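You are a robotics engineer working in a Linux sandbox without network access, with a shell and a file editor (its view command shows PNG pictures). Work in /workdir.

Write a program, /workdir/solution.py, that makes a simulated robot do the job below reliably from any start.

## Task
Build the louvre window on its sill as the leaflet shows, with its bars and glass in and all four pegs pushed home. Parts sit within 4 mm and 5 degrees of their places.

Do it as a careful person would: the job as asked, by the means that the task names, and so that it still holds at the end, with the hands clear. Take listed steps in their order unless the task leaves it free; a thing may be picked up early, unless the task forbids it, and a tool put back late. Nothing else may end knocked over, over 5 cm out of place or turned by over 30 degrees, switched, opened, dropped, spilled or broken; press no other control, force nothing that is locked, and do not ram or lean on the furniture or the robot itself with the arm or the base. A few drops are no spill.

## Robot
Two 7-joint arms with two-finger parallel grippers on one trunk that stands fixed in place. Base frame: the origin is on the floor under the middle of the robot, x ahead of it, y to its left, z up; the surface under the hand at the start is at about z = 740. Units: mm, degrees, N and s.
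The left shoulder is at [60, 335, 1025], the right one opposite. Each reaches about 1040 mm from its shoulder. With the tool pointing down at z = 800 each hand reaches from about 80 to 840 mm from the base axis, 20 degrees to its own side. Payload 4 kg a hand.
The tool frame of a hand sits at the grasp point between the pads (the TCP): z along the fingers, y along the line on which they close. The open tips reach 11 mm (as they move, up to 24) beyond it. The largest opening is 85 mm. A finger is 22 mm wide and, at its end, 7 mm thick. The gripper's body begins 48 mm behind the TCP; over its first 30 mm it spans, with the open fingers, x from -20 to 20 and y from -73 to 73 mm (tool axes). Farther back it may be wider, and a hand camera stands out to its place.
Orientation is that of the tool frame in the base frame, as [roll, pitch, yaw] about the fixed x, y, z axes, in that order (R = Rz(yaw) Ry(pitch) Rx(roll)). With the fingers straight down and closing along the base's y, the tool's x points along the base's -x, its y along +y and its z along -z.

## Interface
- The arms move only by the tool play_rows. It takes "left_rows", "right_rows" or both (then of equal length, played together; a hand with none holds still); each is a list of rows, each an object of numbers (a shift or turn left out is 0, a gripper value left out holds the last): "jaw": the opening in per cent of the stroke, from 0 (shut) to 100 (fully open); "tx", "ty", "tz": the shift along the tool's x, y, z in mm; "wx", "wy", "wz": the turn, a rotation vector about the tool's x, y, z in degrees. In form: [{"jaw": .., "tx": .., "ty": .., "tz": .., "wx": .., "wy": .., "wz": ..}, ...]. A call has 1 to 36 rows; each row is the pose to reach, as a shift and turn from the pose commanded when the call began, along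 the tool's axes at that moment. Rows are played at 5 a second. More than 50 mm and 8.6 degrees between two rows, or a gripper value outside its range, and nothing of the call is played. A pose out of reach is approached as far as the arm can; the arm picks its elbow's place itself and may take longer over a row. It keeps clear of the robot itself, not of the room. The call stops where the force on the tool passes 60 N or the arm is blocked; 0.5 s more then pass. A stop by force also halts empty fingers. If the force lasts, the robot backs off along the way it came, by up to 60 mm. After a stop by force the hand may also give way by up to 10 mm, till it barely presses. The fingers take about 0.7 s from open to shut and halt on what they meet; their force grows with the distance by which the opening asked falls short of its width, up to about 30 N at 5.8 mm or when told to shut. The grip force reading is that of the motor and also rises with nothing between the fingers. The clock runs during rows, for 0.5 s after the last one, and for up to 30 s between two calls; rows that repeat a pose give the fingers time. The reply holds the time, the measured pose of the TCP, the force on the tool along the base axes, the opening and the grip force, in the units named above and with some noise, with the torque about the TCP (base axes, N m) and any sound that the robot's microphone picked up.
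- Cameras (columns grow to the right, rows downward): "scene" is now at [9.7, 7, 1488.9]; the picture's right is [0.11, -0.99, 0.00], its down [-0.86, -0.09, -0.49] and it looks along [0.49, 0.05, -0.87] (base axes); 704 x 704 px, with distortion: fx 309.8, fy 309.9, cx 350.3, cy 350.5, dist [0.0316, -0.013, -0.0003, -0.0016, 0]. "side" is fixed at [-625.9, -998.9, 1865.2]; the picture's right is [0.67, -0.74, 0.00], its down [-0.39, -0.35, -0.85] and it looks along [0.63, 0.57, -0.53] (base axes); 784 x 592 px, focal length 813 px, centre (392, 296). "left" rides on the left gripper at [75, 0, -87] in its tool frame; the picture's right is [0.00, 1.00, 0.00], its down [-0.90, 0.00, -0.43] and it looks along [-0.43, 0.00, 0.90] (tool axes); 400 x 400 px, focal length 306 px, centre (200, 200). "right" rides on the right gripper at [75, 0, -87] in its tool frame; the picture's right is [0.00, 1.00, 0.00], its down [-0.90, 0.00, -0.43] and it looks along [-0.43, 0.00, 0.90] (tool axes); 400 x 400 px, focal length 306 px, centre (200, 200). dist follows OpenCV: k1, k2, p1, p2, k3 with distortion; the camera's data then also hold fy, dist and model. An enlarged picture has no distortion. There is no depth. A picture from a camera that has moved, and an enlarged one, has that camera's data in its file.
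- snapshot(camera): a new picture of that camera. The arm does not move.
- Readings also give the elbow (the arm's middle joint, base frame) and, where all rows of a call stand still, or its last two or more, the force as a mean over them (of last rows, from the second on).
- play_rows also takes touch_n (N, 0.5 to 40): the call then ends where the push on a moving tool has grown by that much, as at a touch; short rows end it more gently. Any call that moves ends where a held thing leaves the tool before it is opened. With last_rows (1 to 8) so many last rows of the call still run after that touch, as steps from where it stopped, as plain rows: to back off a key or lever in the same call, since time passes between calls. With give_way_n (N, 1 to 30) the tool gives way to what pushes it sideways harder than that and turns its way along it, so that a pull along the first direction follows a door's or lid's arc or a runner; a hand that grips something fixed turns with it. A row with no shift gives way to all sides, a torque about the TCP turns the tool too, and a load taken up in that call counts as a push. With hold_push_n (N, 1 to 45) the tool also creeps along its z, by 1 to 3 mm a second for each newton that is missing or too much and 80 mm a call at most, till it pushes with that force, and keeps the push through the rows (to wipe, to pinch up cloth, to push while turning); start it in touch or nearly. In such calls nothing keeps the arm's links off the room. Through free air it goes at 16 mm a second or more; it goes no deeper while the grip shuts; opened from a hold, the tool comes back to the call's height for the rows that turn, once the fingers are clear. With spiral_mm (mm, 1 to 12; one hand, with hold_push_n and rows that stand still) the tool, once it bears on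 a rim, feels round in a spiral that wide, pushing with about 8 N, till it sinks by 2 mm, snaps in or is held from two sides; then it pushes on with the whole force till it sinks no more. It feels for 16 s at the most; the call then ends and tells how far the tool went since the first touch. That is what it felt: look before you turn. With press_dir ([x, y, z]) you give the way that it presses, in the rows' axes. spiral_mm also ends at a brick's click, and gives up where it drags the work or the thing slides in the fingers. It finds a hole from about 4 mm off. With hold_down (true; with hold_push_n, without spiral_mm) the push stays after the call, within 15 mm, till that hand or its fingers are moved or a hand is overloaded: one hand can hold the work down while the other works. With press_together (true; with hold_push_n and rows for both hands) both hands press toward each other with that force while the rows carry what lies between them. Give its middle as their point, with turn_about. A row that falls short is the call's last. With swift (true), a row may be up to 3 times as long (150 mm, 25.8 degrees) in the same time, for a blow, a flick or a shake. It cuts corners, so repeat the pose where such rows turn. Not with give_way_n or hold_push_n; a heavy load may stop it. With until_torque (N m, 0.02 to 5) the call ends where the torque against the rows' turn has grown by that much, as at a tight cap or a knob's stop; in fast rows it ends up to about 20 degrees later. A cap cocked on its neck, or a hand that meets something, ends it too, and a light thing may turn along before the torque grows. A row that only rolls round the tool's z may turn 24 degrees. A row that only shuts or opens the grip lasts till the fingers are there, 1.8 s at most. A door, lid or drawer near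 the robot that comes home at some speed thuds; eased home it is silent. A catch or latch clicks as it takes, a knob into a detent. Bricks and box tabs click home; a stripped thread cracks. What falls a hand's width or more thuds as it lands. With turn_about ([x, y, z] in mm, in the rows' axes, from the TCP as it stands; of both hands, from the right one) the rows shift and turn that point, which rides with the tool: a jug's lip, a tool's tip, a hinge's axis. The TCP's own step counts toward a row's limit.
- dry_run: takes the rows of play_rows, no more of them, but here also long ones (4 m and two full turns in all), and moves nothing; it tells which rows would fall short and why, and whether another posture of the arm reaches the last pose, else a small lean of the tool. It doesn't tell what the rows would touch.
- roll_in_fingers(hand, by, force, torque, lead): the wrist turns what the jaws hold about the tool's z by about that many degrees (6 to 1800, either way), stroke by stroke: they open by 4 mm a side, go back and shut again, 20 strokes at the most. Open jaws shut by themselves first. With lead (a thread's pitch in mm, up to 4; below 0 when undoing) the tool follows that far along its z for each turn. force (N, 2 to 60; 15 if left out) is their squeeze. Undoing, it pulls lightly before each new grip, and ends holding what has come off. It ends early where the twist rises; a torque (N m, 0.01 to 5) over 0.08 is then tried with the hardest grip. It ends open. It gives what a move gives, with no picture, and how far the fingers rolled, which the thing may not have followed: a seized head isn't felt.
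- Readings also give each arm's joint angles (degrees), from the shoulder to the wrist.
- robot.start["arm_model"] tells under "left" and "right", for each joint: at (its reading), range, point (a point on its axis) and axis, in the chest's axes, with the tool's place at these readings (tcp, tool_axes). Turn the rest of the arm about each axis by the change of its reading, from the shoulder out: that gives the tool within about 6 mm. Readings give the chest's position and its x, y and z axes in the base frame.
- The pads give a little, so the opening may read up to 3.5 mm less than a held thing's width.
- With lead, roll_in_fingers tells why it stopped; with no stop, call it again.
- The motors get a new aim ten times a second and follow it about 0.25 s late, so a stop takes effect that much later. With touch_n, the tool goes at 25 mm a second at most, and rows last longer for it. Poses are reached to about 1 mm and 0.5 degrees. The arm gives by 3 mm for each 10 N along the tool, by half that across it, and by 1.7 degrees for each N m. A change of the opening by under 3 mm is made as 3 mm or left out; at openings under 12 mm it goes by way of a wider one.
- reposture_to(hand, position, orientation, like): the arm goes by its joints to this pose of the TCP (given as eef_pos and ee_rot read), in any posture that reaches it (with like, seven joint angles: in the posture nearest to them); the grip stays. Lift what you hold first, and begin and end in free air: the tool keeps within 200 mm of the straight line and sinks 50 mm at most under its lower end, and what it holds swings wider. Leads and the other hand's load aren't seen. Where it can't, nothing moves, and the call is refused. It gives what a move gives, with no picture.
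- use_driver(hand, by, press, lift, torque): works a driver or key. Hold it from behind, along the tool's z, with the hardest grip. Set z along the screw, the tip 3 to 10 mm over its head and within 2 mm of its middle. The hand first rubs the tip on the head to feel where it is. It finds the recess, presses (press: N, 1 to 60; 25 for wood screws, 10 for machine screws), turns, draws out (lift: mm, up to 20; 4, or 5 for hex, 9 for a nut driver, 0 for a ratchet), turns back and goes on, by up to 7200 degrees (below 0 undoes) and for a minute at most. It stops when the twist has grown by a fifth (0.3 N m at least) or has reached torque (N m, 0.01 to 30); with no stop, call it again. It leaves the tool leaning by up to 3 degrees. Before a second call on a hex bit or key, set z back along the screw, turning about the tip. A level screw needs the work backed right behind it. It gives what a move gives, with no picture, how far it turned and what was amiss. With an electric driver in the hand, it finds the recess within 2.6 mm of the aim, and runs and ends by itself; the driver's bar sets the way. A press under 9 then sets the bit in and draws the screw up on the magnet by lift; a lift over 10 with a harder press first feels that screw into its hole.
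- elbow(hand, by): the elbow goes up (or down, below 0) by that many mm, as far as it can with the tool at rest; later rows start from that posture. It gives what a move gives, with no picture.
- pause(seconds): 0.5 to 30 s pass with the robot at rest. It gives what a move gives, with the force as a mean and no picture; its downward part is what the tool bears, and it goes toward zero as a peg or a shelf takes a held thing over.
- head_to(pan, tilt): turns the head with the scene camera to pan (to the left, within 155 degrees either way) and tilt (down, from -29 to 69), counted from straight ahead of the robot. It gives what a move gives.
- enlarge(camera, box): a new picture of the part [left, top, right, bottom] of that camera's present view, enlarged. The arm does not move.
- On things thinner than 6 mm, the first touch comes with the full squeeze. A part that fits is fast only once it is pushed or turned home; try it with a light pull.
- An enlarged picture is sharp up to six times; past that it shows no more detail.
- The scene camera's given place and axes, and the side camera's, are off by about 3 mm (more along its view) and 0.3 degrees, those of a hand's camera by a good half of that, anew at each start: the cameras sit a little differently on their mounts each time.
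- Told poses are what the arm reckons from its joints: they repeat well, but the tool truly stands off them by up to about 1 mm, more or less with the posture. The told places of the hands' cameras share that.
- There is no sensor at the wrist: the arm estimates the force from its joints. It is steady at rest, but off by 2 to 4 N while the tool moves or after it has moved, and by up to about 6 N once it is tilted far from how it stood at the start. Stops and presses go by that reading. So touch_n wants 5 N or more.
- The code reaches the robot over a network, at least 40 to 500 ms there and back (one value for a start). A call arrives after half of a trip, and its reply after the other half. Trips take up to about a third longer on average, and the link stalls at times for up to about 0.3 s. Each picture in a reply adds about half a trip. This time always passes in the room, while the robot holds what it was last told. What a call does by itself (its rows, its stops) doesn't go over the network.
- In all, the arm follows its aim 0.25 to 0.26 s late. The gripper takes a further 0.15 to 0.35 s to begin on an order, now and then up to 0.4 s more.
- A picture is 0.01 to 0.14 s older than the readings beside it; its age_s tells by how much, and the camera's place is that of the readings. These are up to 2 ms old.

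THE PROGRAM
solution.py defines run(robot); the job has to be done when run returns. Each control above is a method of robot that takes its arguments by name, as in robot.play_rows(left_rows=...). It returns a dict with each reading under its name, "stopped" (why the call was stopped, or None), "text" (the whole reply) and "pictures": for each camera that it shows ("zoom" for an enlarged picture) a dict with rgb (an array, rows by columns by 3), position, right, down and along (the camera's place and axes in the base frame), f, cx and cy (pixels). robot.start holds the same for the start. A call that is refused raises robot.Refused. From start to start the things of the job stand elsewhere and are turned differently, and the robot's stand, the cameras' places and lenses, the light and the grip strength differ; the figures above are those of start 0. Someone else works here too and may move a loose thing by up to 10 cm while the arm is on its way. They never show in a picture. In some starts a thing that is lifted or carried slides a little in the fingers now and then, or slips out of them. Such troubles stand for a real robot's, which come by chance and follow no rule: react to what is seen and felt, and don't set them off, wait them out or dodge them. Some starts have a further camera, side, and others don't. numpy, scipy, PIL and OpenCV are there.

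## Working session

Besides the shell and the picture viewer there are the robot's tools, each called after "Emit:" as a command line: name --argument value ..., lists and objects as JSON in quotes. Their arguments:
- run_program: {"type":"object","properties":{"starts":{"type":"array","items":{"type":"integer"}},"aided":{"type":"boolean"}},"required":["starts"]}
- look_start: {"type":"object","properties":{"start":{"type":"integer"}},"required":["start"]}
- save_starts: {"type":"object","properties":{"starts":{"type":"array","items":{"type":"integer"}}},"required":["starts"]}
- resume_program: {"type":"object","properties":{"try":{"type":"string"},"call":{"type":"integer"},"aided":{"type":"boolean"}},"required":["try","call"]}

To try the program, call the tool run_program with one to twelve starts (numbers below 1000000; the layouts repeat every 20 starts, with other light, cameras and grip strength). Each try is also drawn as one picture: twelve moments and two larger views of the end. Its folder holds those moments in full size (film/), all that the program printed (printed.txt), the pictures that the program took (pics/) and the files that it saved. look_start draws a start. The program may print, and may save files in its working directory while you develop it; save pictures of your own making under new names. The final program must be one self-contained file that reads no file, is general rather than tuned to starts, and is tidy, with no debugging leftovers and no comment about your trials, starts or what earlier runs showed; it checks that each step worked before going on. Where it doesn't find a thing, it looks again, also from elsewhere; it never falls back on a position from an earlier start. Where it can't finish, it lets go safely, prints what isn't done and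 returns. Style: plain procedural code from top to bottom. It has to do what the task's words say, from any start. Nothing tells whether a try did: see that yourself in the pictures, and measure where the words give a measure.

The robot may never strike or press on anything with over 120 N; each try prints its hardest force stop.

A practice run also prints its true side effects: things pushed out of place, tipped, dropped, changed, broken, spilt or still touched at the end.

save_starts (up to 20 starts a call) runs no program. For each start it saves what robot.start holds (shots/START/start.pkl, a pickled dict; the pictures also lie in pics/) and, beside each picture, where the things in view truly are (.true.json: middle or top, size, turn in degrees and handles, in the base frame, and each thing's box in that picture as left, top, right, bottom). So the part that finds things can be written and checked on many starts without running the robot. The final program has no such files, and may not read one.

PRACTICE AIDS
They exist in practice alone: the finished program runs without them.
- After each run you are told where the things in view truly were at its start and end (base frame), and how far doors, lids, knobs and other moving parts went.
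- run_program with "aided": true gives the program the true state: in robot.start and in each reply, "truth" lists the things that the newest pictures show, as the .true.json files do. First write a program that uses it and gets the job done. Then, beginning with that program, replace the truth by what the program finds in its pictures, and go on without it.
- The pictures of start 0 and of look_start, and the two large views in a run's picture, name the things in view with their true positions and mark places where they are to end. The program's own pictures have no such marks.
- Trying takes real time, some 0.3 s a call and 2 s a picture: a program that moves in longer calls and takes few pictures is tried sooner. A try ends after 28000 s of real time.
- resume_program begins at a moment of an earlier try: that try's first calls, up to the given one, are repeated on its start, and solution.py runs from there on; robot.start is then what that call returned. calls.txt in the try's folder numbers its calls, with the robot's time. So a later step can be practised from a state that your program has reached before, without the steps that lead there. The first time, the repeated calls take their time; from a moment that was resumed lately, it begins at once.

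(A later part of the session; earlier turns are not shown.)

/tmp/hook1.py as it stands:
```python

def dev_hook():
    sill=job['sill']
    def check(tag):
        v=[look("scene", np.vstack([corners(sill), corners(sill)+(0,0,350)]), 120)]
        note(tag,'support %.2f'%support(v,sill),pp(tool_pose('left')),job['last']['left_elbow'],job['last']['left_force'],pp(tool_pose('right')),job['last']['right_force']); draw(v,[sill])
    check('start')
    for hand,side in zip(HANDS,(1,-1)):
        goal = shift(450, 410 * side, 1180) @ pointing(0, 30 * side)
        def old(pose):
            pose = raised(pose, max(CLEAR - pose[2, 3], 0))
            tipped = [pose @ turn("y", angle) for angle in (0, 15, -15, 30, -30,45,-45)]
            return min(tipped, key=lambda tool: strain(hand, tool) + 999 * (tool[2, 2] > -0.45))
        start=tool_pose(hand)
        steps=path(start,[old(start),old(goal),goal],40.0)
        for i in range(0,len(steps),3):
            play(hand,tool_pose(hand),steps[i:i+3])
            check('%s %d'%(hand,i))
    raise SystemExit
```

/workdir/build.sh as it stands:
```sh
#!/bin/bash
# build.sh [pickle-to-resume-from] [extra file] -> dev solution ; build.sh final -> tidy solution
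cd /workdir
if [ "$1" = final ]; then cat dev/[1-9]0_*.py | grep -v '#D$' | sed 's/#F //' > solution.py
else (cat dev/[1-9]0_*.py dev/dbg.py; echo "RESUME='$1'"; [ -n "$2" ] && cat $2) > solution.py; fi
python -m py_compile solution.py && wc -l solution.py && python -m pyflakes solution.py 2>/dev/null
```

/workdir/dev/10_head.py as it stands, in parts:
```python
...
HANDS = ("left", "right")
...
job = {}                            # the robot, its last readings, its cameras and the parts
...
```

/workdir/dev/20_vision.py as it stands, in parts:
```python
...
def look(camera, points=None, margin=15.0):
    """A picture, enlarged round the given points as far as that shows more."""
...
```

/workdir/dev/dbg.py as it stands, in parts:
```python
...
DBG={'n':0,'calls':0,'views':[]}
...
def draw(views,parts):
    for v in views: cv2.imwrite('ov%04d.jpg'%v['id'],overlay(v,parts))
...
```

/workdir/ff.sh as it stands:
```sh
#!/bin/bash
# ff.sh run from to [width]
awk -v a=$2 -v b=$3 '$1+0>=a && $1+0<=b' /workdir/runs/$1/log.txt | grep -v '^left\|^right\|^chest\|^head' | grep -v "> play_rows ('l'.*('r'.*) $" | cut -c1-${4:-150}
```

```bash
cd /workdir && cat dev/70_recover.py dev/80_job.py dev/90_run.py; cat dev/hook1.py; cat dev/dbg.py
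```

```text
# ---------------------------------------------------------------- parts that went astray

# The core of each kind of part: a box, as its pose (x along its length) and half its size, and its colour.
CORES = {"bar": (shift(z=BAR_LENGTH / 2) @ turn("y", -90), np.array([BAR_LENGTH / 2, 4.6, 4.6]), "iron"),
         "jamb": (shift(z=JAMB_HEIGHT / 2) @ turn("y", -90), np.array([JAMB_HEIGHT / 2, 14, 29]), "wood"),
         "peg": (shift(17), np.array([33, 4.1, 4.1]), "beech"),
         "glass blade": (shift(z=38) @ turn("z", 90), np.array([123, 2.5, 38]), "pane"),
         "head rail": (shift(z=-16) @ turn("z", 90), np.array([175.0, 29, 16]), "wood")}
HALF_TURNS = [np.eye(4), turn("y", 180), turn("x", 180), turn("z", 180)]
CUBE = box_edges(box((-1, -1, -1), (1, 1, 1)), 0.08)[:, :3]
MEETING = np.array([370.0, 0.0, 1150.0])    # where a part goes from hand to hand
HOVER = 60.0


def furniture():
    """The table, and the leaflet that stands behind the sill."""
    return [box((0, -900, 0), (1200, 900, TABLE)), box((150, -230, -40), (300, 230, 260), job["sill"]["pose"])]


def solids_but(part):
    return furniture() + [solid for other in job["parts"] if other is not part for solid in solids_of(other)]


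def inside(points, solids, margin=0.0):
    return np.any([(np.abs(apply(inverse(pose), points)) < half + margin).all(-1) for pose, half in solids], axis=0)


def unexplained(view, part):
    """The view without the hands and the edges of all other things, and paler where those have the part's colour."""
    def hull(points):
        return cv2.convexHull(project(view, points).astype(np.int32))

    tint = CORES[part["name"]][2]
    edges, colours = np.ones((2, view["size"], view["size"]), np.float32)
    for other in job["parts"]:
        if other is not part and other["model"]["solids"]:
            points, along = np.split(outline(view, other), 2, axis=1)
            strokes = project(view, apply(other["pose"], np.stack([points - 2.5 * along, points + 2.5 * along], 1)))
            cv2.polylines(edges, list(strokes.astype(np.int32)), False, 0, int(2 + 2 * view["f"] / norm(between(view["pose"], other["pose"])[:3])))
            if other["model"]["tint"] == part["model"]["tint"]:
                cv2.fillConvexPoly(colours, hull(corners(other)), 0.6)
    for points in map(box_corners, view["arms"]):
        if apply(inverse(view["pose"]), points)[:, 2].min() > 0:
            cv2.fillConvexPoly(colours, hull(points), 0)
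    return {**view, "slopes": [slope * edges[..., None] for slope in view["slopes"]], tint: likeness(view, tint) * colours}


def rate_cores(views, part, twists, grain):
    """How well the views show the part's core at each pose, which has to rest on something and be clear of the other things."""
    _, half, tint = CORES[part["name"]]
    edges = box_edges(box(-half, half), half[0] / 8)
    spots = np.outer(np.linspace(-0.9, 0.9, 9), half) * (1, 0.5, 0.5)
    turns = Rotation.from_rotvec(twists[:, 3:], degrees=True)
    rating = 0
    for view in views:
        eyes = turns.inv().apply(view["pose"][:3, 3] - twists[:, :3])
        rim = (np.trunc(1.001 * edges[:, :3] / half) * eyes[:, None] > half).sum(2) == 1
        rating += rate_poses(view, np.eye(4), edges, {tint: spots}, twists, grain, rim + 1e-6)
    foot = twists[:, 2] - np.abs(turns.as_matrix()[:, 2]) @ half - TABLE
    return rating * (foot > -4) * np.where(foot < 50, 1, 0.85) * ~inside(twists[:, :3], solids_but(part), 1)


def hunt(views, part, point, reach):
    """Gives the pose of the part's core that suits the views best, in any attitude and up to reach mm beside the point."""
    _, half, tint = CORES[part["name"]]
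    random = job["random"]
    points = np.c_[point[:2] + random.uniform(-reach, reach, (400000, 2)), TABLE + 290 * random.random(400000) ** 2]
    points = points[~inside(points, solids_but(part), 1)]
    merit = sum(sample(likeness(view, tint), np.resize(project(view, points), (400, 1000, 2))).ravel()[:len(points)] for view in views)
    points = points[np.argsort(random.random(len(points)) * len(views) / 2 - merit)[:6000]]
    angles = random.uniform(-180, 180, (180000, 3))
    angles[::2, :2] = np.round(angles[::2, :2] / 90) * 90
    twists = np.c_[np.repeat(points, 30, axis=0), Rotation.from_euler("xyz", angles, degrees=True).as_rotvec(degrees=True)]
    for grain, kept in ((12, 2000), (9, 1000), (6, 500), (4, 300), (3, 200), (2, 100), (1.5, 100), (1.5, 1)):
        grain = min(grain, half[0] / 7)
        rating = np.concatenate([rate_cores(views, part, twists[i:i + 4000], grain) for i in range(0, len(twists), 4000)])
        best = np.repeat(twists[np.argsort(-rating)[:kept]], 25, axis=0)
        jitter = random.normal(0, grain / 2, best.shape) * random.exponential(1, (len(best), 1)) * (np.arange(len(best)) % 25 > 0)[:, None]
        turns = Rotation.from_rotvec(best[:, 3:], degrees=True)
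        twists = np.c_[best[:, :3] + turns.apply(jitter[:, :3] * (2, 1, 1)),
                       (turns * Rotation.from_rotvec(jitter[:, 3:] / (half[1:].max(), half[0], half[0]))).as_rotvec(degrees=True)]
    note("hunt", [v["id"] for v in views], pp(from_twist(best[0])), "%.2f" % (rating.max() / len(views)))  #D
    return from_twist(best[0])


def recognise(views, part, poses):
    """Fits a part whose core has about one of the poses, whichever way round it lies. Tells whether it is seen there."""
    core, half, _ = CORES[part["name"]]
    found = []
    for pose in poses:
        for flip in HALF_TURNS[:2 if half[1] == half[2] else 4]:
            part["pose"] = pose @ flip @ inverse(core)
            measure_about(views, part, pose, (16, 3, 3, 6, 2, 2), (8, 4, 4, 8, 4, 4))
            free = ~inside(apply(part["pose"] @ core, 0.7 * half * CUBE), solids_but(part))
            found.append((free.mean() * np.mean(sorted(support([view], part) for view in views)[1:]), part["pose"]))
    seen, part["pose"] = max(found, key=lambda result: result[0])
    note("recognise", pp(part["pose"] @ core), fmt([f[0] for f in found], 2), fmt([support([v], part) for v in views], 2)); draw(views, [part])  #D
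    return seen > (0.9 if part["name"] == "peg" else 0.78)


def look_round(point, radius):
    """Views of a place on the table, from the head and from three sides with the nearer hand."""
    park()
    views = [look("scene", point, radius)]
    hand = "left" if point[1] > 0 else "right"
    for ahead, aside, spin in ((0, 110, 0), (110, 0, 90), (-100, 0, 90)):
        x, y = np.clip(point[:2] + (ahead, aside * SIDE[hand]), (300, -600), (680, 600))
        spin += max(np.degrees(np.arctan2(abs(y) - SHOULDER["left"][1], x)), 0) * 1.3
        travel(hand, aloft(hand, shift(x, y) @ pointing(0, spin * SIDE[hand]), CLEAR + 20), opening=85)
        views.append(look(hand, point, radius))
    return views


def locate(part):
    """Finds a part that lies about, searching ever farther from where it was lost. Gives the views that show it."""
    core, half, _ = CORES[part["name"]]
    last = part["pose"]
    for aside, reach in ((0, 220), (0, 400), (250, 300), (-250, 300)):
        point = np.r_[(last @ core)[:2, 3] + (0, aside), TABLE + 40]
        views = [unexplained(view, part) for view in look_round(point, reach)]
        point = hunt(views, part, point, reach)[:3, 3]
        for _ in range(2):
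            views = look_round(point, half[0] + 40)
            poses = [hunt(shown, part, point, half[0] / 2 + 10) for shown in ([unexplained(view, part) for view in views], views)]
            if recognise(views, part, poses):
                return views
            point = (part["pose"] @ core)[:3, 3]
    part["pose"] = last
    raise Lost("cannot find the " + part["name"])


def usual_grips(part):
    """The grips by which a part can be fitted. Each comes with the turn of the part into itself that makes it the usual one."""
    core, (_, usual, width) = CORES[part["name"]][0], GRIPS[part["name"]]
    rolls = range(0, 360, 15) if part["model"]["rounds"] else [0]
    flips = HALF_TURNS[:{"bar": 2, "head rail": 2, "glass blade": 4}.get(part["name"], 1)]
    turns = [core @ turn("x", roll) @ flip @ inverse(core) for roll in rolls for flip in flips]
    return [{"tool": same @ raised(usual, higher), "width": width, "cost": higher, "turn": same} for same in turns for higher in (0, 6)]


def grips_on(part, hand):
    """The ways in which a hand may take a part, with their costs: as it is held for fitting, or anywhere round its core."""
    core, half, _ = CORES[part["name"]]
    fitter = hand == GRIPS[part["name"]][0]
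    grips = usual_grips(part) if fitter else []
    rolls = range(0, 360, 12 if part["model"]["rounds"] else 90)
    places = np.linspace(-1, 1, 15) * (112 if part["name"] == "bar" else min(63, 0.7 * half[0]))
    for roll, along, depth, lean, spin in itertools.product(rolls, places, (28, 20, 14, 9, 7.5, 4), (0, -20, 20), (0, 180)):
        across, deep = half[1:] if roll % 180 == 0 else half[:0:-1]
        if min(1.4 * deep, 12) < depth < 2 * deep + 10:
            tool = core @ turn("x", roll) @ shift(along, 0, deep - depth) @ pointing(lean, spin) @ shift(z=-finger_reach(2 * across))
            grips.append({"tool": tool, "width": 2 * across, "cost": 90 + 60 * fitter + abs(lean) / 2 + 200 / depth, "turn": None})
    return grips


def awkwardness(hand, tools, liked):
    """How hard each pose of the tool is for the arm: its reach, the bend and turn of its wrist, the way that it points."""
    way = tools[:, :3, 2]
    arm = tools[:, :3, 3] - WRIST * way - SHOULDER[hand]
    reach = norm(arm)
    bend = np.degrees(np.arccos((arm * way).sum(1) / reach)) - np.interp(reach, (250, 500, 660, 730), (96, 57, 30, 8))
    slant = np.degrees(np.arccos(np.clip(way @ liked / norm(liked), -1, 1)))
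    excess = [reach - 680, 280 - reach, 3 * (bend - 105), np.abs(wrist_turn(hand, tools)[0] - 20) - 155, 3 * (slant - 50)]
    return slant / 2 + 4 * np.maximum(excess, 0).sum(0)


def clash(solids, way, others):
    """Whether boxes that arrive along the way meet the other boxes: so they do if no plane parts some pair."""
    mine, theirs = (np.array([pose[:3].T * np.r_[half - 0.7, 1][:, None] for pose, half in boxes]) for boxes in (solids, others))
    mine, theirs = np.repeat(mine, len(others), axis=0), np.tile(theirs, (len(solids), 1, 1))
    spans = np.concatenate([mine[:, :3], theirs[:, :3], np.tile(200 * way, (len(mine), 1, 1))], axis=1)
    first, second = np.triu_indices(7, 1)
    planes = np.cross(spans[:, first], spans[:, second])
    apart = np.abs(planes @ (mine[:, 3] - 200 * way - theirs[:, 3])[..., None])[..., 0]
    return not (apart > np.abs(planes @ spans.swapaxes(1, 2)).sum(2) + 1e-6).any(1).all()


def rank_grips(part, hand, poses, cost_of):
    """The hand's grips on the part, each with the one of the part's poses that suits it best, as (cost, hand, grip, pose)."""
    middles = (poses @ CORES[part["name"]][0])[:, :2, 3]
    ranked = []
    for grip in grips_on(part, hand):
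        tools = poses @ grip["tool"]
        lever = norm(tools[:, :2, 3] - middles)
        costs = grip["cost"] + cost_of(tools @ shift(z=-HOVER)) + lever / 4 + np.maximum(lever - 60, 0)
        ranked.append((costs.min(), hand, grip, poses[costs.argmin()]))
    return [choice for choice in ranked if choice[0] < 350]


def open_hand(part, grip, aside=0.0, back=0.0):
    """The boxes round the open hand at a grip, its finger tips as far ahead as when it has shut."""
    opening = min(grip["width"] + 14, 85)
    ahead = finger_reach(grip["width"]) - finger_reach(opening)
    return hand_solids(part["pose"] @ grip["tool"] @ shift(0, aside, ahead - back), opening)


def leaves_room(part, hand, grip):
    """Whether the hand that fits the part, if it is not this one, can take it over from this grip."""
    fitter, giver = GRIPS[part["name"]][0], [(pose, half + 5) for pose, half in open_hand(part, grip)]
    return hand == fitter or any(not clash(open_hand(part, usual), (part["pose"] @ usual["tool"])[:3, 2], giver)
                                 for usual in usual_grips(part))


def first_workable(part, choices, is_clear, moves):
    """The cheapest choice that is clear of other things and that the arms can follow, of those unlike any tried before."""
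    tried = part.setdefault("tried", [])
    for cost, hand, grip, pose in sorted(choices, key=lambda choice: choice[0])[:12000]:
        tool = pose @ grip["tool"]
        if any(norm(tool[:3, 3] - old[:3, 3]) < 20 and np.trace(tool[:3, :3].T @ old[:3, :3]) > 2.8 for old in tried):
            continue
        if is_clear(grip, pose) and leaves_room(part, hand, grip):
            tried.append(tool)
            note("plan", hand, "%.0f" % cost, grip["turn"] is not None, grip.get("aside", ""), grip["width"], pp(tool), len(tried))  #D
            if all(can_follow(*move) for move in moves(hand, grip, pose)):
                return hand, grip, pose
    tried.clear()
    raise Trouble("no hand can get at the " + part["name"])


def plan_fetch(part):
    """The hand and grip for a part that lies about. For a low one, a finger may first shove a neighbour aside."""
    others = solids_but(part)
    firm = furniture() + [solid for other in job["parts"] if other["holder"] or other is part for solid in solids_of(other)]

    def is_clear(grip, pose):
        way, aside = (pose @ grip["tool"])[:3, 2], grip["aside"]
        return not (clash(open_hand(part, grip), way, firm) or clash(open_hand(part, grip, aside), way, others)
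                    or clash(open_hand(part, grip, aside, HOVER), -UP, others + solids_of(part)))

    def moves(hand, grip, pose):
        tool = pose @ grip["tool"]
        return [(hand, [*route(hand, tool @ shift(z=-HOVER)), tool @ shift(z=-HOVER), tool, backed(tool, 85)])]

    choices = []
    for hand in HANDS:
        for cost, _, grip, pose in rank_grips(part, hand, part["pose"][None], lambda tools: awkwardness(hand, tools, -UP)):
            low = np.ptp(corners(part)[:, 2]) < 22 and abs((pose @ grip["tool"])[2, 1]) < 0.15
            choices += [(cost + 60 * bool(aside) + abs(aside), hand, {**grip, "aside": aside}, pose)
                        for aside in ((0, -8, 8, -16, 16, -24, 24) if low else (0,))]
    return first_workable(part, choices, is_clear, moves)[:2]


def from_meeting(hand, tool):
    """The poses that lead an empty hand from a part in the other one to where it parks."""
    hover = tool @ shift(z=-HOVER)
    return [hover, *turning(hand, shift(y=180 * SIDE[hand]) @ hover, parking(hand))]


def uprighting(hand, part, tool):
    """The poses that turn a part in its usual grip upright."""
    usual = GRIPS[part["name"]][1]
    return turning(hand, tool, shift(*tool[:3, 3] - usual[:3, 3]) @ usual)


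def plan_passing(giver, taker):
    """The taker's grip on the part that the giver holds, and the part's pose for that."""
    part = held(giver)
    others = [(pose, half + 4) for pose, half in hand_solids(tool_pose(giver), job[giver]["width"] + 14)] + solids_of(part)

    def is_clear(grip, pose):
        inward = (part["pose"] @ inverse(pose))[:3, 1] * SIDE[giver]
        return not (clash(open_hand(part, grip), (part["pose"] @ grip["tool"])[:3, 2], others)
                    or clash(open_hand(part, grip, 0, HOVER), inward, others))

    def moves(_, grip, pose):
        giving, taking = tool_for(giver, pose), pose @ grip["tool"]
        after = [] if grip["turn"] is None else uprighting(taker, part, taking)
        return [(giver, turning(giver, tool_pose(giver), giving) + from_meeting(giver, giving)),
                (taker, [*from_meeting(taker, taking)[::-1], taking, *after])]

    poses = np.tile(shift(*MEETING), (6000, 1, 1))
    poses[:, :3, :3] = Rotation.random(len(poses), job["random"]).as_matrix()
    poses = poses @ inverse(CORES[part["name"]][0])
    costs = awkwardness(giver, tool_for(giver, poses), np.array([0.3, -0.8 * SIDE[giver], -0.5]))
    poses, costs = poses[costs < 30], costs[costs < 30]
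    choices = rank_grips(part, taker, poses, lambda tools: costs + awkwardness(taker, tools, np.array([0.3, -0.7 * SIDE[taker], -0.7])))
    return first_workable(part, choices, is_clear, moves)[1:]


def seize(hand, part, grip):
    """Goes in along the fingers and takes the part."""
    start, goal, aside = tool_pose(hand), part["pose"] @ grip["tool"], grip.get("aside", 0)
    settle(hand, goal @ shift(0, aside, 10 - HOVER))
    if aside and feel(hand, goal @ shift(0, aside, -16), 8, stride=4.0):
        move(hand, goal @ shift(0, -3 * np.sign(aside), -16), goal @ shift(z=-16), stride=3.0)
    feel(hand, goal, 8, stride=4.0)
    note("seize", fmt(between(goal, tool_pose(hand))))  #D
    if not (norm(between(goal, tool_pose(hand))) < 4 and close_on(hand, part, grip["width"])):
        set_jaws(hand, grip["width"] + 14)
        move(hand, start, stride=15.0)
        raise Trouble("cannot get hold of the " + part["name"])
    part["tried"].clear()
    if grip["turn"] is not None:
        part.update(pose=part["pose"] @ grip["turn"], astray=False)


def fetch_stray(part):
    """Takes up a part that lies about, with whichever hand and grip can get at it."""
    views = locate(part)
    park()
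    hand, grip = plan_fetch(part)
    travel(hand, part["pose"] @ grip["tool"] @ shift(0, grip["aside"], -HOVER), grip["width"] + 14)
    views.append(look(hand))
    fit(views, [(part, (2, 2, 2, 2, 2, 2))])
    note("near", fmt([support([v], part) for v in views], 2)); draw(views[-1:], [part])  #D
    seize(hand, part, grip)
    if part["name"] == "peg":
        sunk = inside(apply(part["pose"], np.outer(range(PEG_SHAFT), (1, 0, 0))), solids_but(part)).sum()
        move(hand, tool_for(hand, part["pose"] @ shift(-sunk - 4 if sunk else 0)), stride=6.0)
    move(hand, backed(tool_pose(hand), 85), stride=10.0)
    job[hand]["trail"] = [tool_pose(hand)]


def pass_over(part):
    """Passes the held part to the other hand, unless it turns out to have swung in the fingers."""
    giver, taker = HANDS if part["holder"] is job["left"] else HANDS[::-1]
    aside = shift(*MEETING + (50, 250 * SIDE[giver], 0) - (part["pose"] @ CORES[part["name"]][0])[:3, 3])
    move(giver, raised(tool_pose(giver), max(CLEAR - 50 - corners(part)[:, 2].min(), 0)), aside @ tool_pose(giver), stride=25.0)
    grip, pose = plan_passing(giver, taker)
    move(giver, *turning(giver, tool_pose(giver), tool_for(giver, pose)), stride=25.0)
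    way = from_meeting(taker, part["pose"] @ grip["tool"])
    move(taker, *way[::-1], stride=25.0, opening=grip["width"] + 14)
    views, before = [look(taker), look("scene", corners(part), 60)], part["pose"]
    for span in ((10, 4, 10, 6, 10, 4), (25, 4, 20, 6, 90, 4)):
        part["pose"] = before
        seen = measure_about(views, part, tool_pose(giver), span, np.array(span) / 2)
        note("offered", fmt(between(before, part["pose"])), fmt([support([v], part) for v in views], 2), job["last"][giver + "_joint angles"]); draw(views, [part])  #D
        if seen > 0.7:
            break
    else:
        part["pose"] = before
    if seen > 0.7 and norm(between(before @ grip["tool"], part["pose"] @ grip["tool"])) < 20:
        seize(taker, part, grip)
        set_jaws(giver, job[giver]["width"] + 14)
        move(giver, *from_meeting(giver, tool_pose(giver)), stride=25.0)
    else:
        move(taker, *way, stride=25.0)
    park()


def recover(part):
    """Brings a part that is astray into the usual grip of its hand, and holds it upright."""
    if part["holder"] is None:
        fetch_stray(part)
    for _ in range(3):
        if part["astray"]:
            pass_over(part)
    hand = GRIPS[part["name"]][0]
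    if not part["astray"] and (part["name"] in ("bar", "jamb") or tool_pose(hand)[2, 3] > CLEAR):
        move(hand, *uprighting(hand, part, tool_pose(hand)))
        job[hand]["trail"] = [tool_pose(hand)]


# ---------------------------------------------------------------- the job

def attempt(step, *arguments):
    """Does a step. Tells whether it went without trouble."""
    try:
        step(*arguments)
    except (Trouble, job["robot"].Refused) as trouble:
        note("TROUBLE", trouble); dev_trouble()  #D
        print("Trouble: %s." % trouble)
        return False
    return True


def withdraw():
    """Takes the hands away from the window after a trouble."""
    park()
    for hand in HANDS:
        if contents(job[hand]):
            retrace(hand)


def review(part):
    """Looks at the window, and for the part in its seat if it has been let go. One that does not seem home gets a second look."""
    views = view_window()
    if (part["holder"] is job["sill"] or (part["astray"] and not part["holder"])) and not inspect(views, part):
        inspect(view_window(), part)


def install(part, beam, seat, put):
    """Works at a part until a picture shows it home in its seat on the beam."""
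    if any(p["home"] and p["name"] == part["name"] and p["beam"] is beam and norm(p["seat"][:3, 3] - seat[:3, 3]) < 1 for p in job["parts"]): return  #D
    part.update(beam=beam, seat=seat)
    for _ in range(14):
        dev_save("%s%d_%d" % (part["name"], sum(p["home"] and p["name"] == part["name"] for p in job["parts"]) + 1, _))  #D
        stray = next((other for other in (job["rail"], part) if other["astray"]), None)
        if not (attempt(recover, stray) if stray else attempt(put, part)):
            attempt(withdraw)
        if not attempt(review, part):
            review(part)
        if part["home"]:
            return
    raise Trouble("the %s does not go home" % part["name"])


def build():
    """The leaflet's steps, in their order."""
    sill, rail = job["sill"], job["rail"]
    for bar, hole in zip(job["bars"], (2, 1, 0, -1, -2)):
        install(bar, sill, bar_seat(hole), put_bar)
    for jamb, y in zip(job["jambs"], (JAMB_Y, -JAMB_Y)):
        install(jamb, sill, shift(FRAME_X, y), put_jamb)
    for y in (JAMB_Y, -JAMB_Y):
        install(next_peg(), sill, shift(-62, y, -15), put_peg)
    for index, blade in enumerate(job["blades"]):
        install(blade, sill, shift(FRAME_X) @ clip_frame(index), put_blade)
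    install(rail, sill, shift(FRAME_X, 0, JAMB_HEIGHT + 32), put_rail)
    for y in (JAMB_Y, -JAMB_Y):
        install(next_peg(), rail, shift(-29, y, -16), put_peg)


def stand_down():
    """Puts down what the hands hold, where it came from if the way there is free, and parks them."""
    for hand, step in itertools.product(HANDS, (retrace, put_down)):
        if contents(job[hand]):
            attempt(step, hand)
    attempt(park)


def run(robot):
    job.clear()
    job.update(robot=robot, last=dict(robot.start), parts=[], random=np.random.default_rng(0))
    dev_start(robot)  #D
    try:
        if not dev_resume():  #D
            set_up_cameras(); survey()  #D
        #F set_up_cameras()
        #F survey()
        build()
    except (Trouble, Lost, robot.Refused) as trouble:
        note("GAVE UP", trouble); dev_trouble()  #D
        print("Stopping, as %s." % trouble)
        stand_down()
    missing = [part["name"] for part in job["parts"] if part["name"] in IN_SEAT and not part["home"]]
    print("Not in place: %s." % ", ".join(missing) if missing else "The window is built.")
def build():
    v=look('scene',[(300,-400,740),(800,500,1200)]); draw([v],[])
    print([(x['centre'][:2],x['yaw']) for x in DBG['truth'] if x['name']=='window sill'], job['last']['text'][:900])


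# ================================================================ development only
import pickle, time
DBG={'n':0,'calls':0,'views':[]}
def fmt(a,n=1): return '['+' '.join('%.*f'%(n,x) for x in np.ravel(a))+']'
def pp(P): return fmt(P[:3,3])+fmt(Rotation.from_matrix(P[:3,:3]).as_euler('xyz',degrees=True),2)
def note(*a):
    with open('log.txt','a') as f: print('%d'%DBG['calls'],*a,file=f)
def dev_start(robot):
    DBG.update(n=0,calls=0,views=[])
    class R:
        Refused=robot.Refused; start=robot.start
        def __getattr__(s,k):
            def f(**kw):
                r=getattr(robot,k)(**kw); DBG['calls']+=1
                if k not in('enlarge','dry_run') and not(k=='pause' and DBG.get('reply',{}).get('stopped')): DBG['reply']=r
                if k=='enlarge': DBG['rgb']=r['pictures']['zoom']['rgb']
                if r.get('truth'): DBG['truth']=r['truth']
                if k in('play_rows','reposture_to'):
                    hs=[h for h in HANDS if h+'_rows' in kw] or HANDS
                    snd=[l for l in r['text'].splitlines() if 'sound' in l.lower() or 'heard' in l.lower()]
                    if r['stopped'] or snd or max(norm(np.array(r[h+'_force'])) for h in hs)>7 or DBG.get('loud'):
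                        note('   >',k,*[(h[0],fmt(r[h+'_eef_pos']),fmt(r[h+'_force']),r[h+'_width']) for h in hs],(r['stopped'] or '').replace('the force on the tool changed by as much as was asked','TOUCH').split('; the commanded pose')[0][:250],*snd)
                return r
            return f
    job['robot']=R()
_look=look
def look(camera, points=None, margin=15.0):
    v=_look(camera,points,margin); v['id']=DBG['calls']; v['rgb']=DBG['rgb']
    d={k:v[k] for k in('camera','told','f','centre','arms','pose','id')}; d['rgb']=cv2.imencode('.jpg',v['rgb'][...,::-1],[1,97])[1]
    d['parts']=[(p['name'],p['pose']) for p in job['parts']]; d['tool']={h:tool_pose(h) for h in HANDS}
    with open('views.pkl','ab') as f: pickle.dump(d,f)
    return v
def overlay(view,parts,size=600):
    k=size/view['rgb'].shape[0]; im=cv2.resize(np.ascontiguousarray(view['rgb'][...,::-1]),None,fx=k,fy=k,interpolation=cv2.INTER_CUBIC)
    for part in parts:
        P,way,off=match_edges(view,part,1.0)
        for u,o in zip(project(view,apply(part['pose'],P))*k-.5,off):
            cv2.circle(im,(int(u[0]*16),int(u[1]*16)),16,(0,255,0) if abs(o)<0.8 else (255,0,255),-1,cv2.LINE_AA,4)
    cv2.putText(im,str(view['id']),(5,20),0,.7,(0,255,255),2)
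    return im
def draw(views,parts):
    for v in views: cv2.imwrite('ov%04d.jpg'%v['id'],overlay(v,parts))
def dev_save(name):
    name=name.replace(' ','_'); note('==== SAVE',name,'call',DBG['calls'])
    pickle.dump({k:v for k,v in job.items() if k not in('robot','last')},open('job_%s.pkl'%name,'wb'))
def dev_load(path):
    job.update(pickle.load(open(path,'rb')))
    for h in HANDS: relocate(job[h],tool_pose(h))
def dev_resume():
    if RESUME: dev_load(RESUME)
    if 'dev_hook' in globals(): dev_hook()
    return bool(RESUME)
def dev_trouble():
    note(DBG['reply']['text'])
    dev_save('trouble%d'%DBG['calls'])
    for c,p in(('scene',[(300,-550,740),(800,600,1000)]),('left',None),('right',None)): draw([look(c,p)],[])
_next_peg=next_peg
def next_peg():
    for p in job['pegs']:
        if 'seat' in p and not p['home']: return p
    return _next_peg()
# fault injection: part['fuse'] = number of moving rows after which the fingers open
_call=call
def call(control, **kw):
    if control=='play_rows':
        for hand in HANDS:
            rows=kw.get(hand+'_rows')
            for part in contents(job[hand]):
                if rows and part.get('fuse') is not None and len([k for k in kw if k.endswith('_rows')])==1:
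                    k=part['fuse']
                    if k>=len(rows): part['fuse']-=len(rows); continue
                    part['fuse']=None; jaw=float(min(100,(job[hand]['width']+14)/.85))
                    note('DROP',part['name'],'from',pp(part['pose']),'row',k,'of',len(rows))
                    rows=rows[:k]+[{**r,'jaw':jaw} for r in (rows+rows[-1:]*3)[k:k+3]]
                    job['robot'].play_rows(**{hand+'_rows':rows})
                    job['robot'].pause(seconds=1.5)
                    return _call('play_rows',**{hand+'_rows':[{'jaw':0.0}]*2})
    return _call(control, **kw)
```

```bash
cd /workdir && ls runs | tail -12 && ./ff.sh 050_start86 322 372 260; sed -n 334,364p runs/050_start86/calls.txt | cut -c1-220; ls runs/050_start86/job_peg*
```

```text
048_start55
049_start55
050_start80
050_start81
050_start86
050_start92
050_start93
050_start96
051_start80
052_start86
053_start86
054_start86
322 eased 0.9 of 0.0 [1.6 0.2 0.0 2.3 -0.1 -1.9] [1.1 0.1 -0.1 -0.6 1.6 -1.6] [15.2, 43.3, -30.2, 112.3, 62.1, 32.8, 86.2]
328 spot sill [328] [595.0 39.2 780.0][0.00 0.00 -2.78] [0.9 0.1 0.0 -0.0 0.0 0.4] 0.96
328 inspect peg 328 [-42.8 0.3 -0.1 -0.0 -0.0 -0.5] [0.68 1.00] 0.89
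329 spot sill [329] [595.0 39.3 780.0][-0.00 0.00 -2.78] [-0.0 0.1 0.0 -0.0 0.0 -0.0] 0.97
329 inspect peg 329 [-42.8 0.2 -0.1 -0.0 -0.0 -0.4] [0.49 1.00] 0.87
329 ==== SAVE peg2_1 call 329
330 spot head rail [330] [371.1 35.0 772.0][0.00 -0.00 -1.45] [-0.2 -0.1 -0.0 0.0 -0.0 -0.0] 0.99
331 spot head rail [331] [371.3 35.1 772.0][0.00 -0.00 -1.45] [0.2 0.1 -0.0 0.0 -0.0 -0.0] 1.00
333 check 333 0.81 321 0.95
336 check 336 0.75 218 0.97
339 backed [11.6 -1.6 -2.0] [-0.7 -0.9 1.9] [13.4, 71.5, -36.0, 46.5, 10.2, 56.1, 64.5] [448.0, 243.9, 1161.9]
343 press [0.0 0.0 0.0 0.0 0.0 0.0] [0.0 0.0 0.0 0.0 0.0 0.0] [0.0 0.0 0.0 0.0 0.0 0.0] [179.6, -27.2, -92.8] [-180.0, 19.8, 177.0]
344 press [0.0 0.0 0.0 2.2 0.3 0.4] [0.0 0.0 0.0 -0.0 -0.4 -0.4] [-0.1 0.0 0.0 0.0 0.2 -0.7] [179.6, -27.2, -92.8] [-180.0, 19.8, 177.0]
345 press [0.0 0.0 0.0 6.3 0.0 0.2] [-0.0 -0.0 -0.0 0.1 -0.5 -0.5] [0.1 -0.1 -0.1 -1.6 1.0 -0.8] [179.7, -27.2, -92.8] [-180.0, 19.7, 177.0]
346 press [-0.2 0.0 -0.1 9.9 -0.6 0.0] [0.2 -0.0 0.1 0.7 -0.1 -0.5] [-0.7 0.9 -0.8 0.0 0.7 0.3] [179.6, -27.2, -92.8] [-180.0, 19.8, 177.0]
347 press [-0.2 -0.1 0.2 13.9 -0.8 0.0] [0.5 0.2 -0.3 0.9 0.1 -0.5] [-1.2 0.7 -0.7 -0.2 0.1 0.5] [179.6, -27.2, -92.8] [-180.0, 19.8, 177.0]
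348 press [-0.2 0.0 0.0 17.8 -1.0 0.4] [0.8 0.2 -0.3 1.2 0.1 -0.8] [-1.2 0.7 -0.6 -1.0 0.4 0.3] [179.6, -27.2, -92.8] [-180.0, 19.8, 177.0]
349 press [0.8 1.1 -1.3 22.5 -0.8 -1.0] [0.1 -0.8 0.9 0.7 -0.2 0.4] [-1.5 0.7 -0.8 -1.2 1.2 1.0] [179.6, -27.2, -92.8] [-180.0, 19.8, 177.0]
350 press [-0.2 0.0 0.0 26.0 -1.5 0.4] [-0.0 -0.1 0.1 1.4 0.4 -0.3] [-1.3 0.6 -1.7 -1.7 1.6 1.1] [179.7, -27.2, -92.8] [-180.0, 19.8, 177.0]
351 press [-0.2 0.0 -0.2 30.8 -0.8 0.5] [0.3 -0.0 0.1 0.8 -0.2 -0.4] [-1.3 0.7 -1.7 -3.0 -2.9 -0.2] [179.6, -27.2, -92.8] [-180.0, 19.8, 177.0]
352 press [-0.2 0.1 -0.2 35.0 -1.8 -0.6] [0.6 -0.0 -0.1 0.7 -0.2 0.4] [-1.3 0.6 -1.6 0.0 0.1 -0.6] [179.6, -27.2, -92.8] [-180.0, 19.8, 177.0]
353 press [-0.2 0.1 -0.2 38.5 -2.4 -0.4] [0.9 -0.0 -0.2 1.4 0.3 0.4] [-1.2 0.7 -1.6 -1.8 0.4 0.2] [179.6, -27.2, -92.8] [-180.0, 19.8, 177.0]
354 press [0.8 0.2 -1.2 43.4 -2.3 0.5] [0.2 -0.1 0.7 0.8 0.3 -0.3] [-1.4 0.6 -2.2 -1.4 -0.4 1.2] [179.6, -27.2, -92.8] [-180.0, 19.8, 177.0]
355 press [-0.1 0.1 -0.6 47.2 -2.4 0.5] [-0.1 0.0 0.3 1.1 0.2 -0.4] [-1.1 1.0 -2.0 -2.2 -1.1 0.5] [179.7, -27.2, -92.8] [-180.0, 19.8, 177.0]
356 press [-0.1 0.2 -0.9 51.5 -2.5 -0.1] [0.1 0.0 0.6 1.0 -0.0 0.1] [-1.1 1.0 -2.1 -0.8 2.3 -0.1] [179.6, -27.2, -92.8] [-180.0, 19.8, 177.0]
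357 press [-0.1 0.1 -0.8 56.1 -2.8 0.4] [0.2 0.2 0.7 0.7 0.4 -0.4] [-1.1 1.0 -2.1 -1.2 1.2 0.8] [179.6, -27.2, -92.8] [-180.0, 19.8, 177.0]
358 press [-0.3 1.1 0.2 59.4 -2.0 0.1] [0.6 -0.8 -0.3 1.6 -0.4 -0.2] [-0.9 0.6 -2.4 -4.5 0.5 -0.6] [179.7, -27.2, -92.8] [-180.0, 19.9, 177.1]
359 eased 59.8 of 48.8 [-0.4 1.1 0.0 58.4 -2.4 0.5] [-0.9 0.7 -2.3 -3.0 0.5 -2.2] [15.6, 44.0, -29.1, 111.9, 73.9, 33.2, 76.3]
364 spot sill [364] [587.1 42.6 780.0][0.00 0.00 -2.22] [-8.0 2.9 -0.0 0.0 -0.0 0.6] 0.32
365 spot sill [365] [565.4 43.5 780.0][0.00 0.00 8.30] [-29.7 2.8 0.0 -0.0 -0.0 11.1] 0.86
366 spot sill [366] [565.6 43.5 780.0][0.00 0.00 8.34] [0.1 -0.0 0.0 -0.0 0.0 0.0] 0.95
367 spot sill [367] [565.6 43.6 780.0][0.00 0.00 8.33] [0.0 0.0 0.0 -0.0 0.0 -0.0] 0.94
367 inspect peg 367 [-1.6 -0.3 -0.1 -0.0 -0.0 0.1] [0.74 0.47 0.50 0.52 0.49 0.48 0.39] 0.80
367 ==== SAVE glass_blade1_0 call 367
369 spot rack of glass [369] [530.5 490.5 750.0][0.00 0.00 21.46] [-0.1 0.2 -0.0 0.0 0.0 -0.1] 0.97
371 grip glass blade [-0.7 -1.2 1.3] [-21.9, 41.7, -11.3, 93.1, 10.5, 46.2, -15.4]
334 662.2 s play_rows
335 666.5 s play_rows
336 666.7 s enlarge
337 669.5 s play_rows
338 671.8 s play_rows
339 674.3 s play_rows
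340 677.4 s play_rows
341 678.6 s play_rows
342 679.7 s play_rows
343 680.8 s play_rows
344 681.9 s play_rows
345 683.1 s play_rows
346 685.0 s play_rows
347 686.1 s play_rows
348 687.3 s play_rows
349 688.4 s play_rows
350 689.5 s play_rows
351 690.6 s play_rows
352 691.7 s play_rows
353 692.9 s play_rows
354 694.0 s play_rows
355 695.1 s play_rows
356 696.2 s play_rows
357 697.4 s play_rows
358 698.5 s play_rows
359 701.1 s play_rows
360 702.4 s play_rows
361 705.1 s play_rows
362 711.0 s play_rows
363 716.5 s play_rows
364 716.7 s enlarge
runs/050_start86/job_peg1_0.pkl
runs/050_start86/job_peg1_1.pkl
runs/050_start86/job_peg2_0.pkl
runs/050_start86/job_peg2_1.pkl
runs/050_start86/job_peg3_0.pkl
runs/050_start86/job_peg3_1.pkl
runs/050_start86/job_peg4_0.pkl
runs/050_start86/job_peg4_1.pkl
```

```bash
cd /workdir && cat > dev/hook1.py <<'EOF'
def build():
    v=look('scene',[(300,-400,740),(800,500,1200)]); draw([v],[])
    r=job['robot'].snapshot(camera='scene')
    print([(x['name'],x['centre'],x['yaw']) for x in DBG['truth'] if 'sill' in x['name'] or 'jamb' in x['name']])
EOF
./build.sh /workdir/runs/050_start86/job_peg2_1.pkl dev/hook1.py
```

```text
1904 solution.py
```

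Emit:
resume_program --try "050_start86" --call 337 --aided true

```text
start 86: the program ran to its end; ended at 670 s after 2 calls; force stops 0; side effects: none; picture: runs/055_start86/film.png
truly, at the start (base frame, mm): window sill middle [592.0, 39.0, 760.0], turned -92.0 degrees; left jamb middle [459.0, 322.0, 885.0], turned -93.0 degrees; right jamb middle [580.0, 328.0, 885.0], turned -93.0 degrees; burglar bar middle [455.0, -211.0, 875.0], turned -89.0 degrees; burglar bar middle [497.0, -204.0, 875.0], turned -89.0 degrees; burglar bar middle [539.0, -209.0, 875.0], turned -89.0 degrees; burglar bar middle [581.0, -202.0, 875.0], turned -89.0 degrees; burglar bar middle [622.0, -207.0, 875.0], turned -89.0 degrees; glass blade middle [518.0, 525.0, 788.0], turned 22.0 degrees; glass blade middle [531.0, 491.0, 788.0], turned 22.0 degrees; glass blade middle [544.0, 458.0, 788.0], turned 22.0 degrees; head rail middle [371.0, 36.0, 756.0], turned -91.0 degrees; frame peg middle [540.0, -300.0, 763.0], turned -95.0 degrees; frame peg middle [537.0, -332.0, 763.0], turned -95.0 degrees; frame peg middle [534.0, -364.0, 763.0], turned -95.0 degrees; frame peg middle [531.0, -396.0, 763.0], turned -95.0 degrees
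truly, at the end (base frame, mm): window sill middle [595.0, 40.0, 760.0], turned -93.0 degrees; left jamb middle [568.0, 173.0, 885.0], turned -93.0 degrees; right jamb middle [554.0, -91.0, 885.0], turned -93.0 degrees; burglar bar middle [586.0, 128.0, 877.0], turned -82.0 degrees; burglar bar middle [584.0, 84.0, 877.0], turned -81.0 degrees; burglar bar middle [585.0, 40.0, 877.0], turned -84.0 degrees; burglar bar middle [583.0, -4.0, 877.0], turned -85.0 degrees; burglar bar middle [580.0, -51.0, 877.0], turned -84.0 degrees; glass blade middle [518.0, 525.0, 788.0], turned 22.0 degrees; glass blade middle [531.0, 491.0, 788.0], turned 22.0 degrees; glass blade middle [544.0, 458.0, 788.0], turned 22.0 degrees; head rail middle [371.0, 36.0, 756.0], turned -91.0 degrees; frame peg middle [540.0, -301.0, 763.0], turned -95.0 degrees; frame peg middle [537.0, -333.0, 763.0], turned -96.0 degrees; frame peg middle [501.0, -95.0, 765.0], turned -93.0 degrees; frame peg middle [557.0, 180.0, 765.0], turned -93.0 degrees
[('window sill', [595.0, 40.0, 760.0], -93.0), ('left jamb', [568.0, 173.0, 885.0], -93.0), ('right jamb', [554.0, -91.0, 885.0], -93.0)]
Not in place: head rail, glass blade, glass blade, glass blade, peg, peg, peg.
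```

Emit:
resume_program --try "050_start86" --call 339 --aided true

```text
start 86: the program ran to its end; ended at 675 s after 2 calls; force stops 0; side effects: vent sill is still touched; picture: runs/056_start86/film.png
truly, at the start (base frame, mm): window sill middle [592.0, 39.0, 760.0], turned -92.0 degrees; left jamb middle [459.0, 322.0, 885.0], turned -93.0 degrees; right jamb middle [580.0, 328.0, 885.0], turned -93.0 degrees; burglar bar middle [455.0, -211.0, 875.0], turned -89.0 degrees; burglar bar middle [497.0, -204.0, 875.0], turned -89.0 degrees; burglar bar middle [539.0, -209.0, 875.0], turned -89.0 degrees; burglar bar middle [581.0, -202.0, 875.0], turned -89.0 degrees; burglar bar middle [622.0, -207.0, 875.0], turned -89.0 degrees; glass blade middle [518.0, 525.0, 788.0], turned 22.0 degrees; glass blade middle [531.0, 491.0, 788.0], turned 22.0 degrees; glass blade middle [544.0, 458.0, 788.0], turned 22.0 degrees; head rail middle [371.0, 36.0, 756.0], turned -91.0 degrees; frame peg middle [540.0, -300.0, 763.0], turned -95.0 degrees; frame peg middle [537.0, -332.0, 763.0], turned -95.0 degrees; frame peg middle [534.0, -364.0, 763.0], turned -95.0 degrees; frame peg middle [531.0, -396.0, 763.0], turned -95.0 degrees
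truly, at the end (base frame, mm): window sill middle [595.0, 40.0, 760.0], turned -93.0 degrees; left jamb middle [568.0, 173.0, 885.0], turned -93.0 degrees; right jamb middle [554.0, -91.0, 885.0], turned -93.0 degrees; burglar bar middle [586.0, 128.0, 877.0], turned -82.0 degrees; burglar bar middle [584.0, 84.0, 877.0], turned -81.0 degrees; burglar bar middle [585.0, 40.0, 877.0], turned -84.0 degrees; burglar bar middle [583.0, -4.0, 877.0], turned -85.0 degrees; burglar bar middle [580.0, -51.0, 877.0], turned -84.0 degrees; glass blade middle [518.0, 525.0, 788.0], turned 22.0 degrees; glass blade middle [531.0, 491.0, 788.0], turned 22.0 degrees; glass blade middle [544.0, 458.0, 788.0], turned 22.0 degrees; head rail middle [371.0, 36.0, 756.0], turned -91.0 degrees; frame peg middle [540.0, -301.0, 763.0], turned -95.0 degrees; frame peg middle [537.0, -333.0, 763.0], turned -96.0 degrees; frame peg middle [501.0, -95.0, 765.0], turned -93.0 degrees; frame peg middle [557.0, 180.0, 765.0], turned -93.0 degrees
[('window sill', [595.0, 40.0, 760.0], -93.0), ('left jamb', [568.0, 173.0, 885.0], -93.0), ('right jamb', [554.0, -91.0, 885.0], -93.0)]
Not in place: head rail, glass blade, glass blade, glass blade, peg, peg, peg.
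```

Emit:
resume_program --try "050_start86" --call 343 --aided true

```text
start 86: the program ran to its end; ended at 682 s after 2 calls; force stops 0; side effects: vent sill is still touched; picture: runs/057_start86/film.png
truly, at the start (base frame, mm): window sill middle [592.0, 39.0, 760.0], turned -92.0 degrees; left jamb middle [459.0, 322.0, 885.0], turned -93.0 degrees; right jamb middle [580.0, 328.0, 885.0], turned -93.0 degrees; burglar bar middle [455.0, -211.0, 875.0], turned -89.0 degrees; burglar bar middle [497.0, -204.0, 875.0], turned -89.0 degrees; burglar bar middle [539.0, -209.0, 875.0], turned -89.0 degrees; burglar bar middle [581.0, -202.0, 875.0], turned -89.0 degrees; burglar bar middle [622.0, -207.0, 875.0], turned -89.0 degrees; glass blade middle [518.0, 525.0, 788.0], turned 22.0 degrees; glass blade middle [531.0, 491.0, 788.0], turned 22.0 degrees; glass blade middle [544.0, 458.0, 788.0], turned 22.0 degrees; head rail middle [371.0, 36.0, 756.0], turned -91.0 degrees; frame peg middle [540.0, -300.0, 763.0], turned -95.0 degrees; frame peg middle [537.0, -332.0, 763.0], turned -95.0 degrees; frame peg middle [534.0, -364.0, 763.0], turned -95.0 degrees; frame peg middle [531.0, -396.0, 763.0], turned -95.0 degrees
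truly, at the end (base frame, mm): window sill middle [595.0, 40.0, 760.0], turned -93.0 degrees; left jamb middle [568.0, 173.0, 885.0], turned -93.0 degrees; right jamb middle [554.0, -91.0, 885.0], turned -93.0 degrees; burglar bar middle [586.0, 128.0, 877.0], turned -82.0 degrees; burglar bar middle [584.0, 84.0, 877.0], turned -81.0 degrees; burglar bar middle [585.0, 40.0, 877.0], turned -84.0 degrees; burglar bar middle [583.0, -4.0, 877.0], turned -85.0 degrees; burglar bar middle [580.0, -51.0, 877.0], turned -84.0 degrees; glass blade middle [518.0, 525.0, 788.0], turned 22.0 degrees; glass blade middle [531.0, 491.0, 788.0], turned 22.0 degrees; glass blade middle [544.0, 458.0, 788.0], turned 22.0 degrees; head rail middle [371.0, 36.0, 756.0], turned -91.0 degrees; frame peg middle [540.0, -301.0, 763.0], turned -95.0 degrees; frame peg middle [537.0, -333.0, 763.0], turned -96.0 degrees; frame peg middle [501.0, -95.0, 765.0], turned -93.0 degrees; frame peg middle [557.0, 180.0, 765.0], turned -93.0 degrees
[('window sill', [595.0, 40.0, 760.0], -93.0), ('left jamb', [568.0, 173.0, 885.0], -93.0), ('right jamb', [554.0, -91.0, 885.0], -93.0)]
Not in place: head rail, glass blade, glass blade, glass blade, peg, peg, peg.
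```

```bash
cd /workdir && cat > dev/hook1.py <<'EOF'
def build():
    v=look('scene',[(300,-400,740),(800,500,1200)]); draw([v],[])
    r=job['robot'].snapshot(camera='scene')
    print([(x['name'],x['centre'],x['yaw']) for x in DBG['truth'] if 'sill' in x['name'] or 'jamb' in x['name']])
    s=job['robot'].start
    print([s[h+k] for h in HANDS for k in ('_elbow','_joint angles','_eef_pos')])
EOF
./build.sh /workdir/runs/050_start86/job_peg2_1.pkl dev/hook1.py
```

```text
1906 solution.py
```

Emit:
resume_program --try "050_start86" --call 345 --aided true

```text
start 86: the program ran to its end; ended at 684 s after 2 calls; force stops 0; side effects: vent peg2 is still touched; vent sill is still touched; picture: runs/058_start86/film.png
truly, at the start (base frame, mm): window sill middle [592.0, 39.0, 760.0], turned -92.0 degrees; left jamb middle [459.0, 322.0, 885.0], turned -93.0 degrees; right jamb middle [580.0, 328.0, 885.0], turned -93.0 degrees; burglar bar middle [455.0, -211.0, 875.0], turned -89.0 degrees; burglar bar middle [497.0, -204.0, 875.0], turned -89.0 degrees; burglar bar middle [539.0, -209.0, 875.0], turned -89.0 degrees; burglar bar middle [581.0, -202.0, 875.0], turned -89.0 degrees; burglar bar middle [622.0, -207.0, 875.0], turned -89.0 degrees; glass blade middle [518.0, 525.0, 788.0], turned 22.0 degrees; glass blade middle [531.0, 491.0, 788.0], turned 22.0 degrees; glass blade middle [544.0, 458.0, 788.0], turned 22.0 degrees; head rail middle [371.0, 36.0, 756.0], turned -91.0 degrees; frame peg middle [540.0, -300.0, 763.0], turned -95.0 degrees; frame peg middle [537.0, -332.0, 763.0], turned -95.0 degrees; frame peg middle [534.0, -364.0, 763.0], turned -95.0 degrees; frame peg middle [531.0, -396.0, 763.0], turned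 -95.0 degrees
truly, at the end (base frame, mm): window sill middle [595.0, 40.0, 760.0], turned -93.0 degrees; left jamb middle [568.0, 173.0, 885.0], turned -93.0 degrees; right jamb middle [554.0, -91.0, 885.0], turned -93.0 degrees; burglar bar middle [586.0, 128.0, 877.0], turned -82.0 degrees; burglar bar middle [584.0, 84.0, 877.0], turned -81.0 degrees; burglar bar middle [585.0, 40.0, 877.0], turned -84.0 degrees; burglar bar middle [583.0, -4.0, 877.0], turned -85.0 degrees; burglar bar middle [580.0, -51.0, 877.0], turned -84.0 degrees; glass blade middle [518.0, 525.0, 788.0], turned 22.0 degrees; glass blade middle [531.0, 491.0, 788.0], turned 22.0 degrees; glass blade middle [544.0, 458.0, 788.0], turned 22.0 degrees; head rail middle [371.0, 36.0, 756.0], turned -91.0 degrees; frame peg middle [540.0, -301.0, 763.0], turned -95.0 degrees; frame peg middle [537.0, -333.0, 763.0], turned -96.0 degrees; frame peg middle [501.0, -95.0, 765.0], turned -93.0 degrees; frame peg middle [557.0, 180.0, 765.0], turned -93.0 degrees
[('window sill', [595.0, 40.0, 760.0], -93.0), ('left jamb', [568.0, 173.0, 885.0], -93.0), ('right jamb', [554.0, -91.0, 885.0], -93.0)]
[[448.1, 244.0, 1161.9], [13.4, 71.5, -36.0, 46.5, 10.2, 56.1, 64.5], [662.6, -93.7, 784.3], [319.1, -241.0, 1344.2], [20.3, 41.1, -28.2, 119.4, 78.8, 32.1, 64.6], [449.8, -92.3, 779.7]]
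Not in place: head rail, glass blade, glass blade, glass blade, peg, peg, peg.
```

Emit:
resume_program --try "050_start86" --call 359 --aided true

```text
start 86: the program ran to its end; ended at 702 s after 2 calls; force stops 0; side effects: vent jamb right is still touched; picture: runs/059_start86/film.png
truly, at the start (base frame, mm): window sill middle [592.0, 39.0, 760.0], turned -92.0 degrees; left jamb middle [459.0, 322.0, 885.0], turned -93.0 degrees; right jamb middle [580.0, 328.0, 885.0], turned -93.0 degrees; burglar bar middle [455.0, -211.0, 875.0], turned -89.0 degrees; burglar bar middle [497.0, -204.0, 875.0], turned -89.0 degrees; burglar bar middle [539.0, -209.0, 875.0], turned -89.0 degrees; burglar bar middle [581.0, -202.0, 875.0], turned -89.0 degrees; burglar bar middle [622.0, -207.0, 875.0], turned -89.0 degrees; glass blade middle [518.0, 525.0, 788.0], turned 22.0 degrees; glass blade middle [531.0, 491.0, 788.0], turned 22.0 degrees; glass blade middle [544.0, 458.0, 788.0], turned 22.0 degrees; head rail middle [371.0, 36.0, 756.0], turned -91.0 degrees; frame peg middle [540.0, -300.0, 763.0], turned -95.0 degrees; frame peg middle [537.0, -332.0, 763.0], turned -95.0 degrees; frame peg middle [534.0, -364.0, 763.0], turned -95.0 degrees; frame peg middle [531.0, -396.0, 763.0], turned -95.0 degrees
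truly, at the end (base frame, mm): window sill middle [565.0, 44.0, 760.0], turned -82.0 degrees; left jamb middle [513.0, 171.0, 885.0], turned -82.0 degrees; right jamb middle [552.0, -92.0, 885.0], turned -82.0 degrees; burglar bar middle [542.0, 132.0, 877.0], turned -73.0 degrees; burglar bar middle [549.0, 88.0, 877.0], turned -73.0 degrees; burglar bar middle [554.0, 42.0, 877.0], turned -73.0 degrees; burglar bar middle [561.0, 2.0, 877.0], turned -73.0 degrees; burglar bar middle [567.0, -42.0, 877.0], turned -73.0 degrees; glass blade middle [518.0, 525.0, 788.0], turned 22.0 degrees; glass blade middle [531.0, 491.0, 788.0], turned 22.0 degrees; glass blade middle [544.0, 458.0, 788.0], turned 22.0 degrees; head rail middle [371.0, 36.0, 756.0], turned -91.0 degrees; frame peg middle [540.0, -301.0, 763.0], turned -95.0 degrees; frame peg middle [537.0, -333.0, 763.0], turned -96.0 degrees; frame peg middle [498.0, -119.0, 755.0], turned 87.0 degrees; frame peg middle [501.0, 175.0, 765.0], turned -82.0 degrees
[('window sill', [565.0, 44.0, 760.0], -82.0), ('left jamb', [513.0, 171.0, 885.0], -82.0), ('right jamb', [552.0, -92.0, 885.0], -82.0)]
[[448.1, 245.0, 1162.9], [13.3, 71.4, -36.0, 46.8, 10.2, 56.0, 64.6], [662.2, -92.7, 784.4], [341.1, -258.0, 1330.2], [15.6, 44.0, -29.1, 111.9, 73.9, 33.2, 76.3], [501.9, -94.5, 779.8]]
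Not in place: head rail, glass blade, glass blade, glass blade, peg, peg, peg.
```

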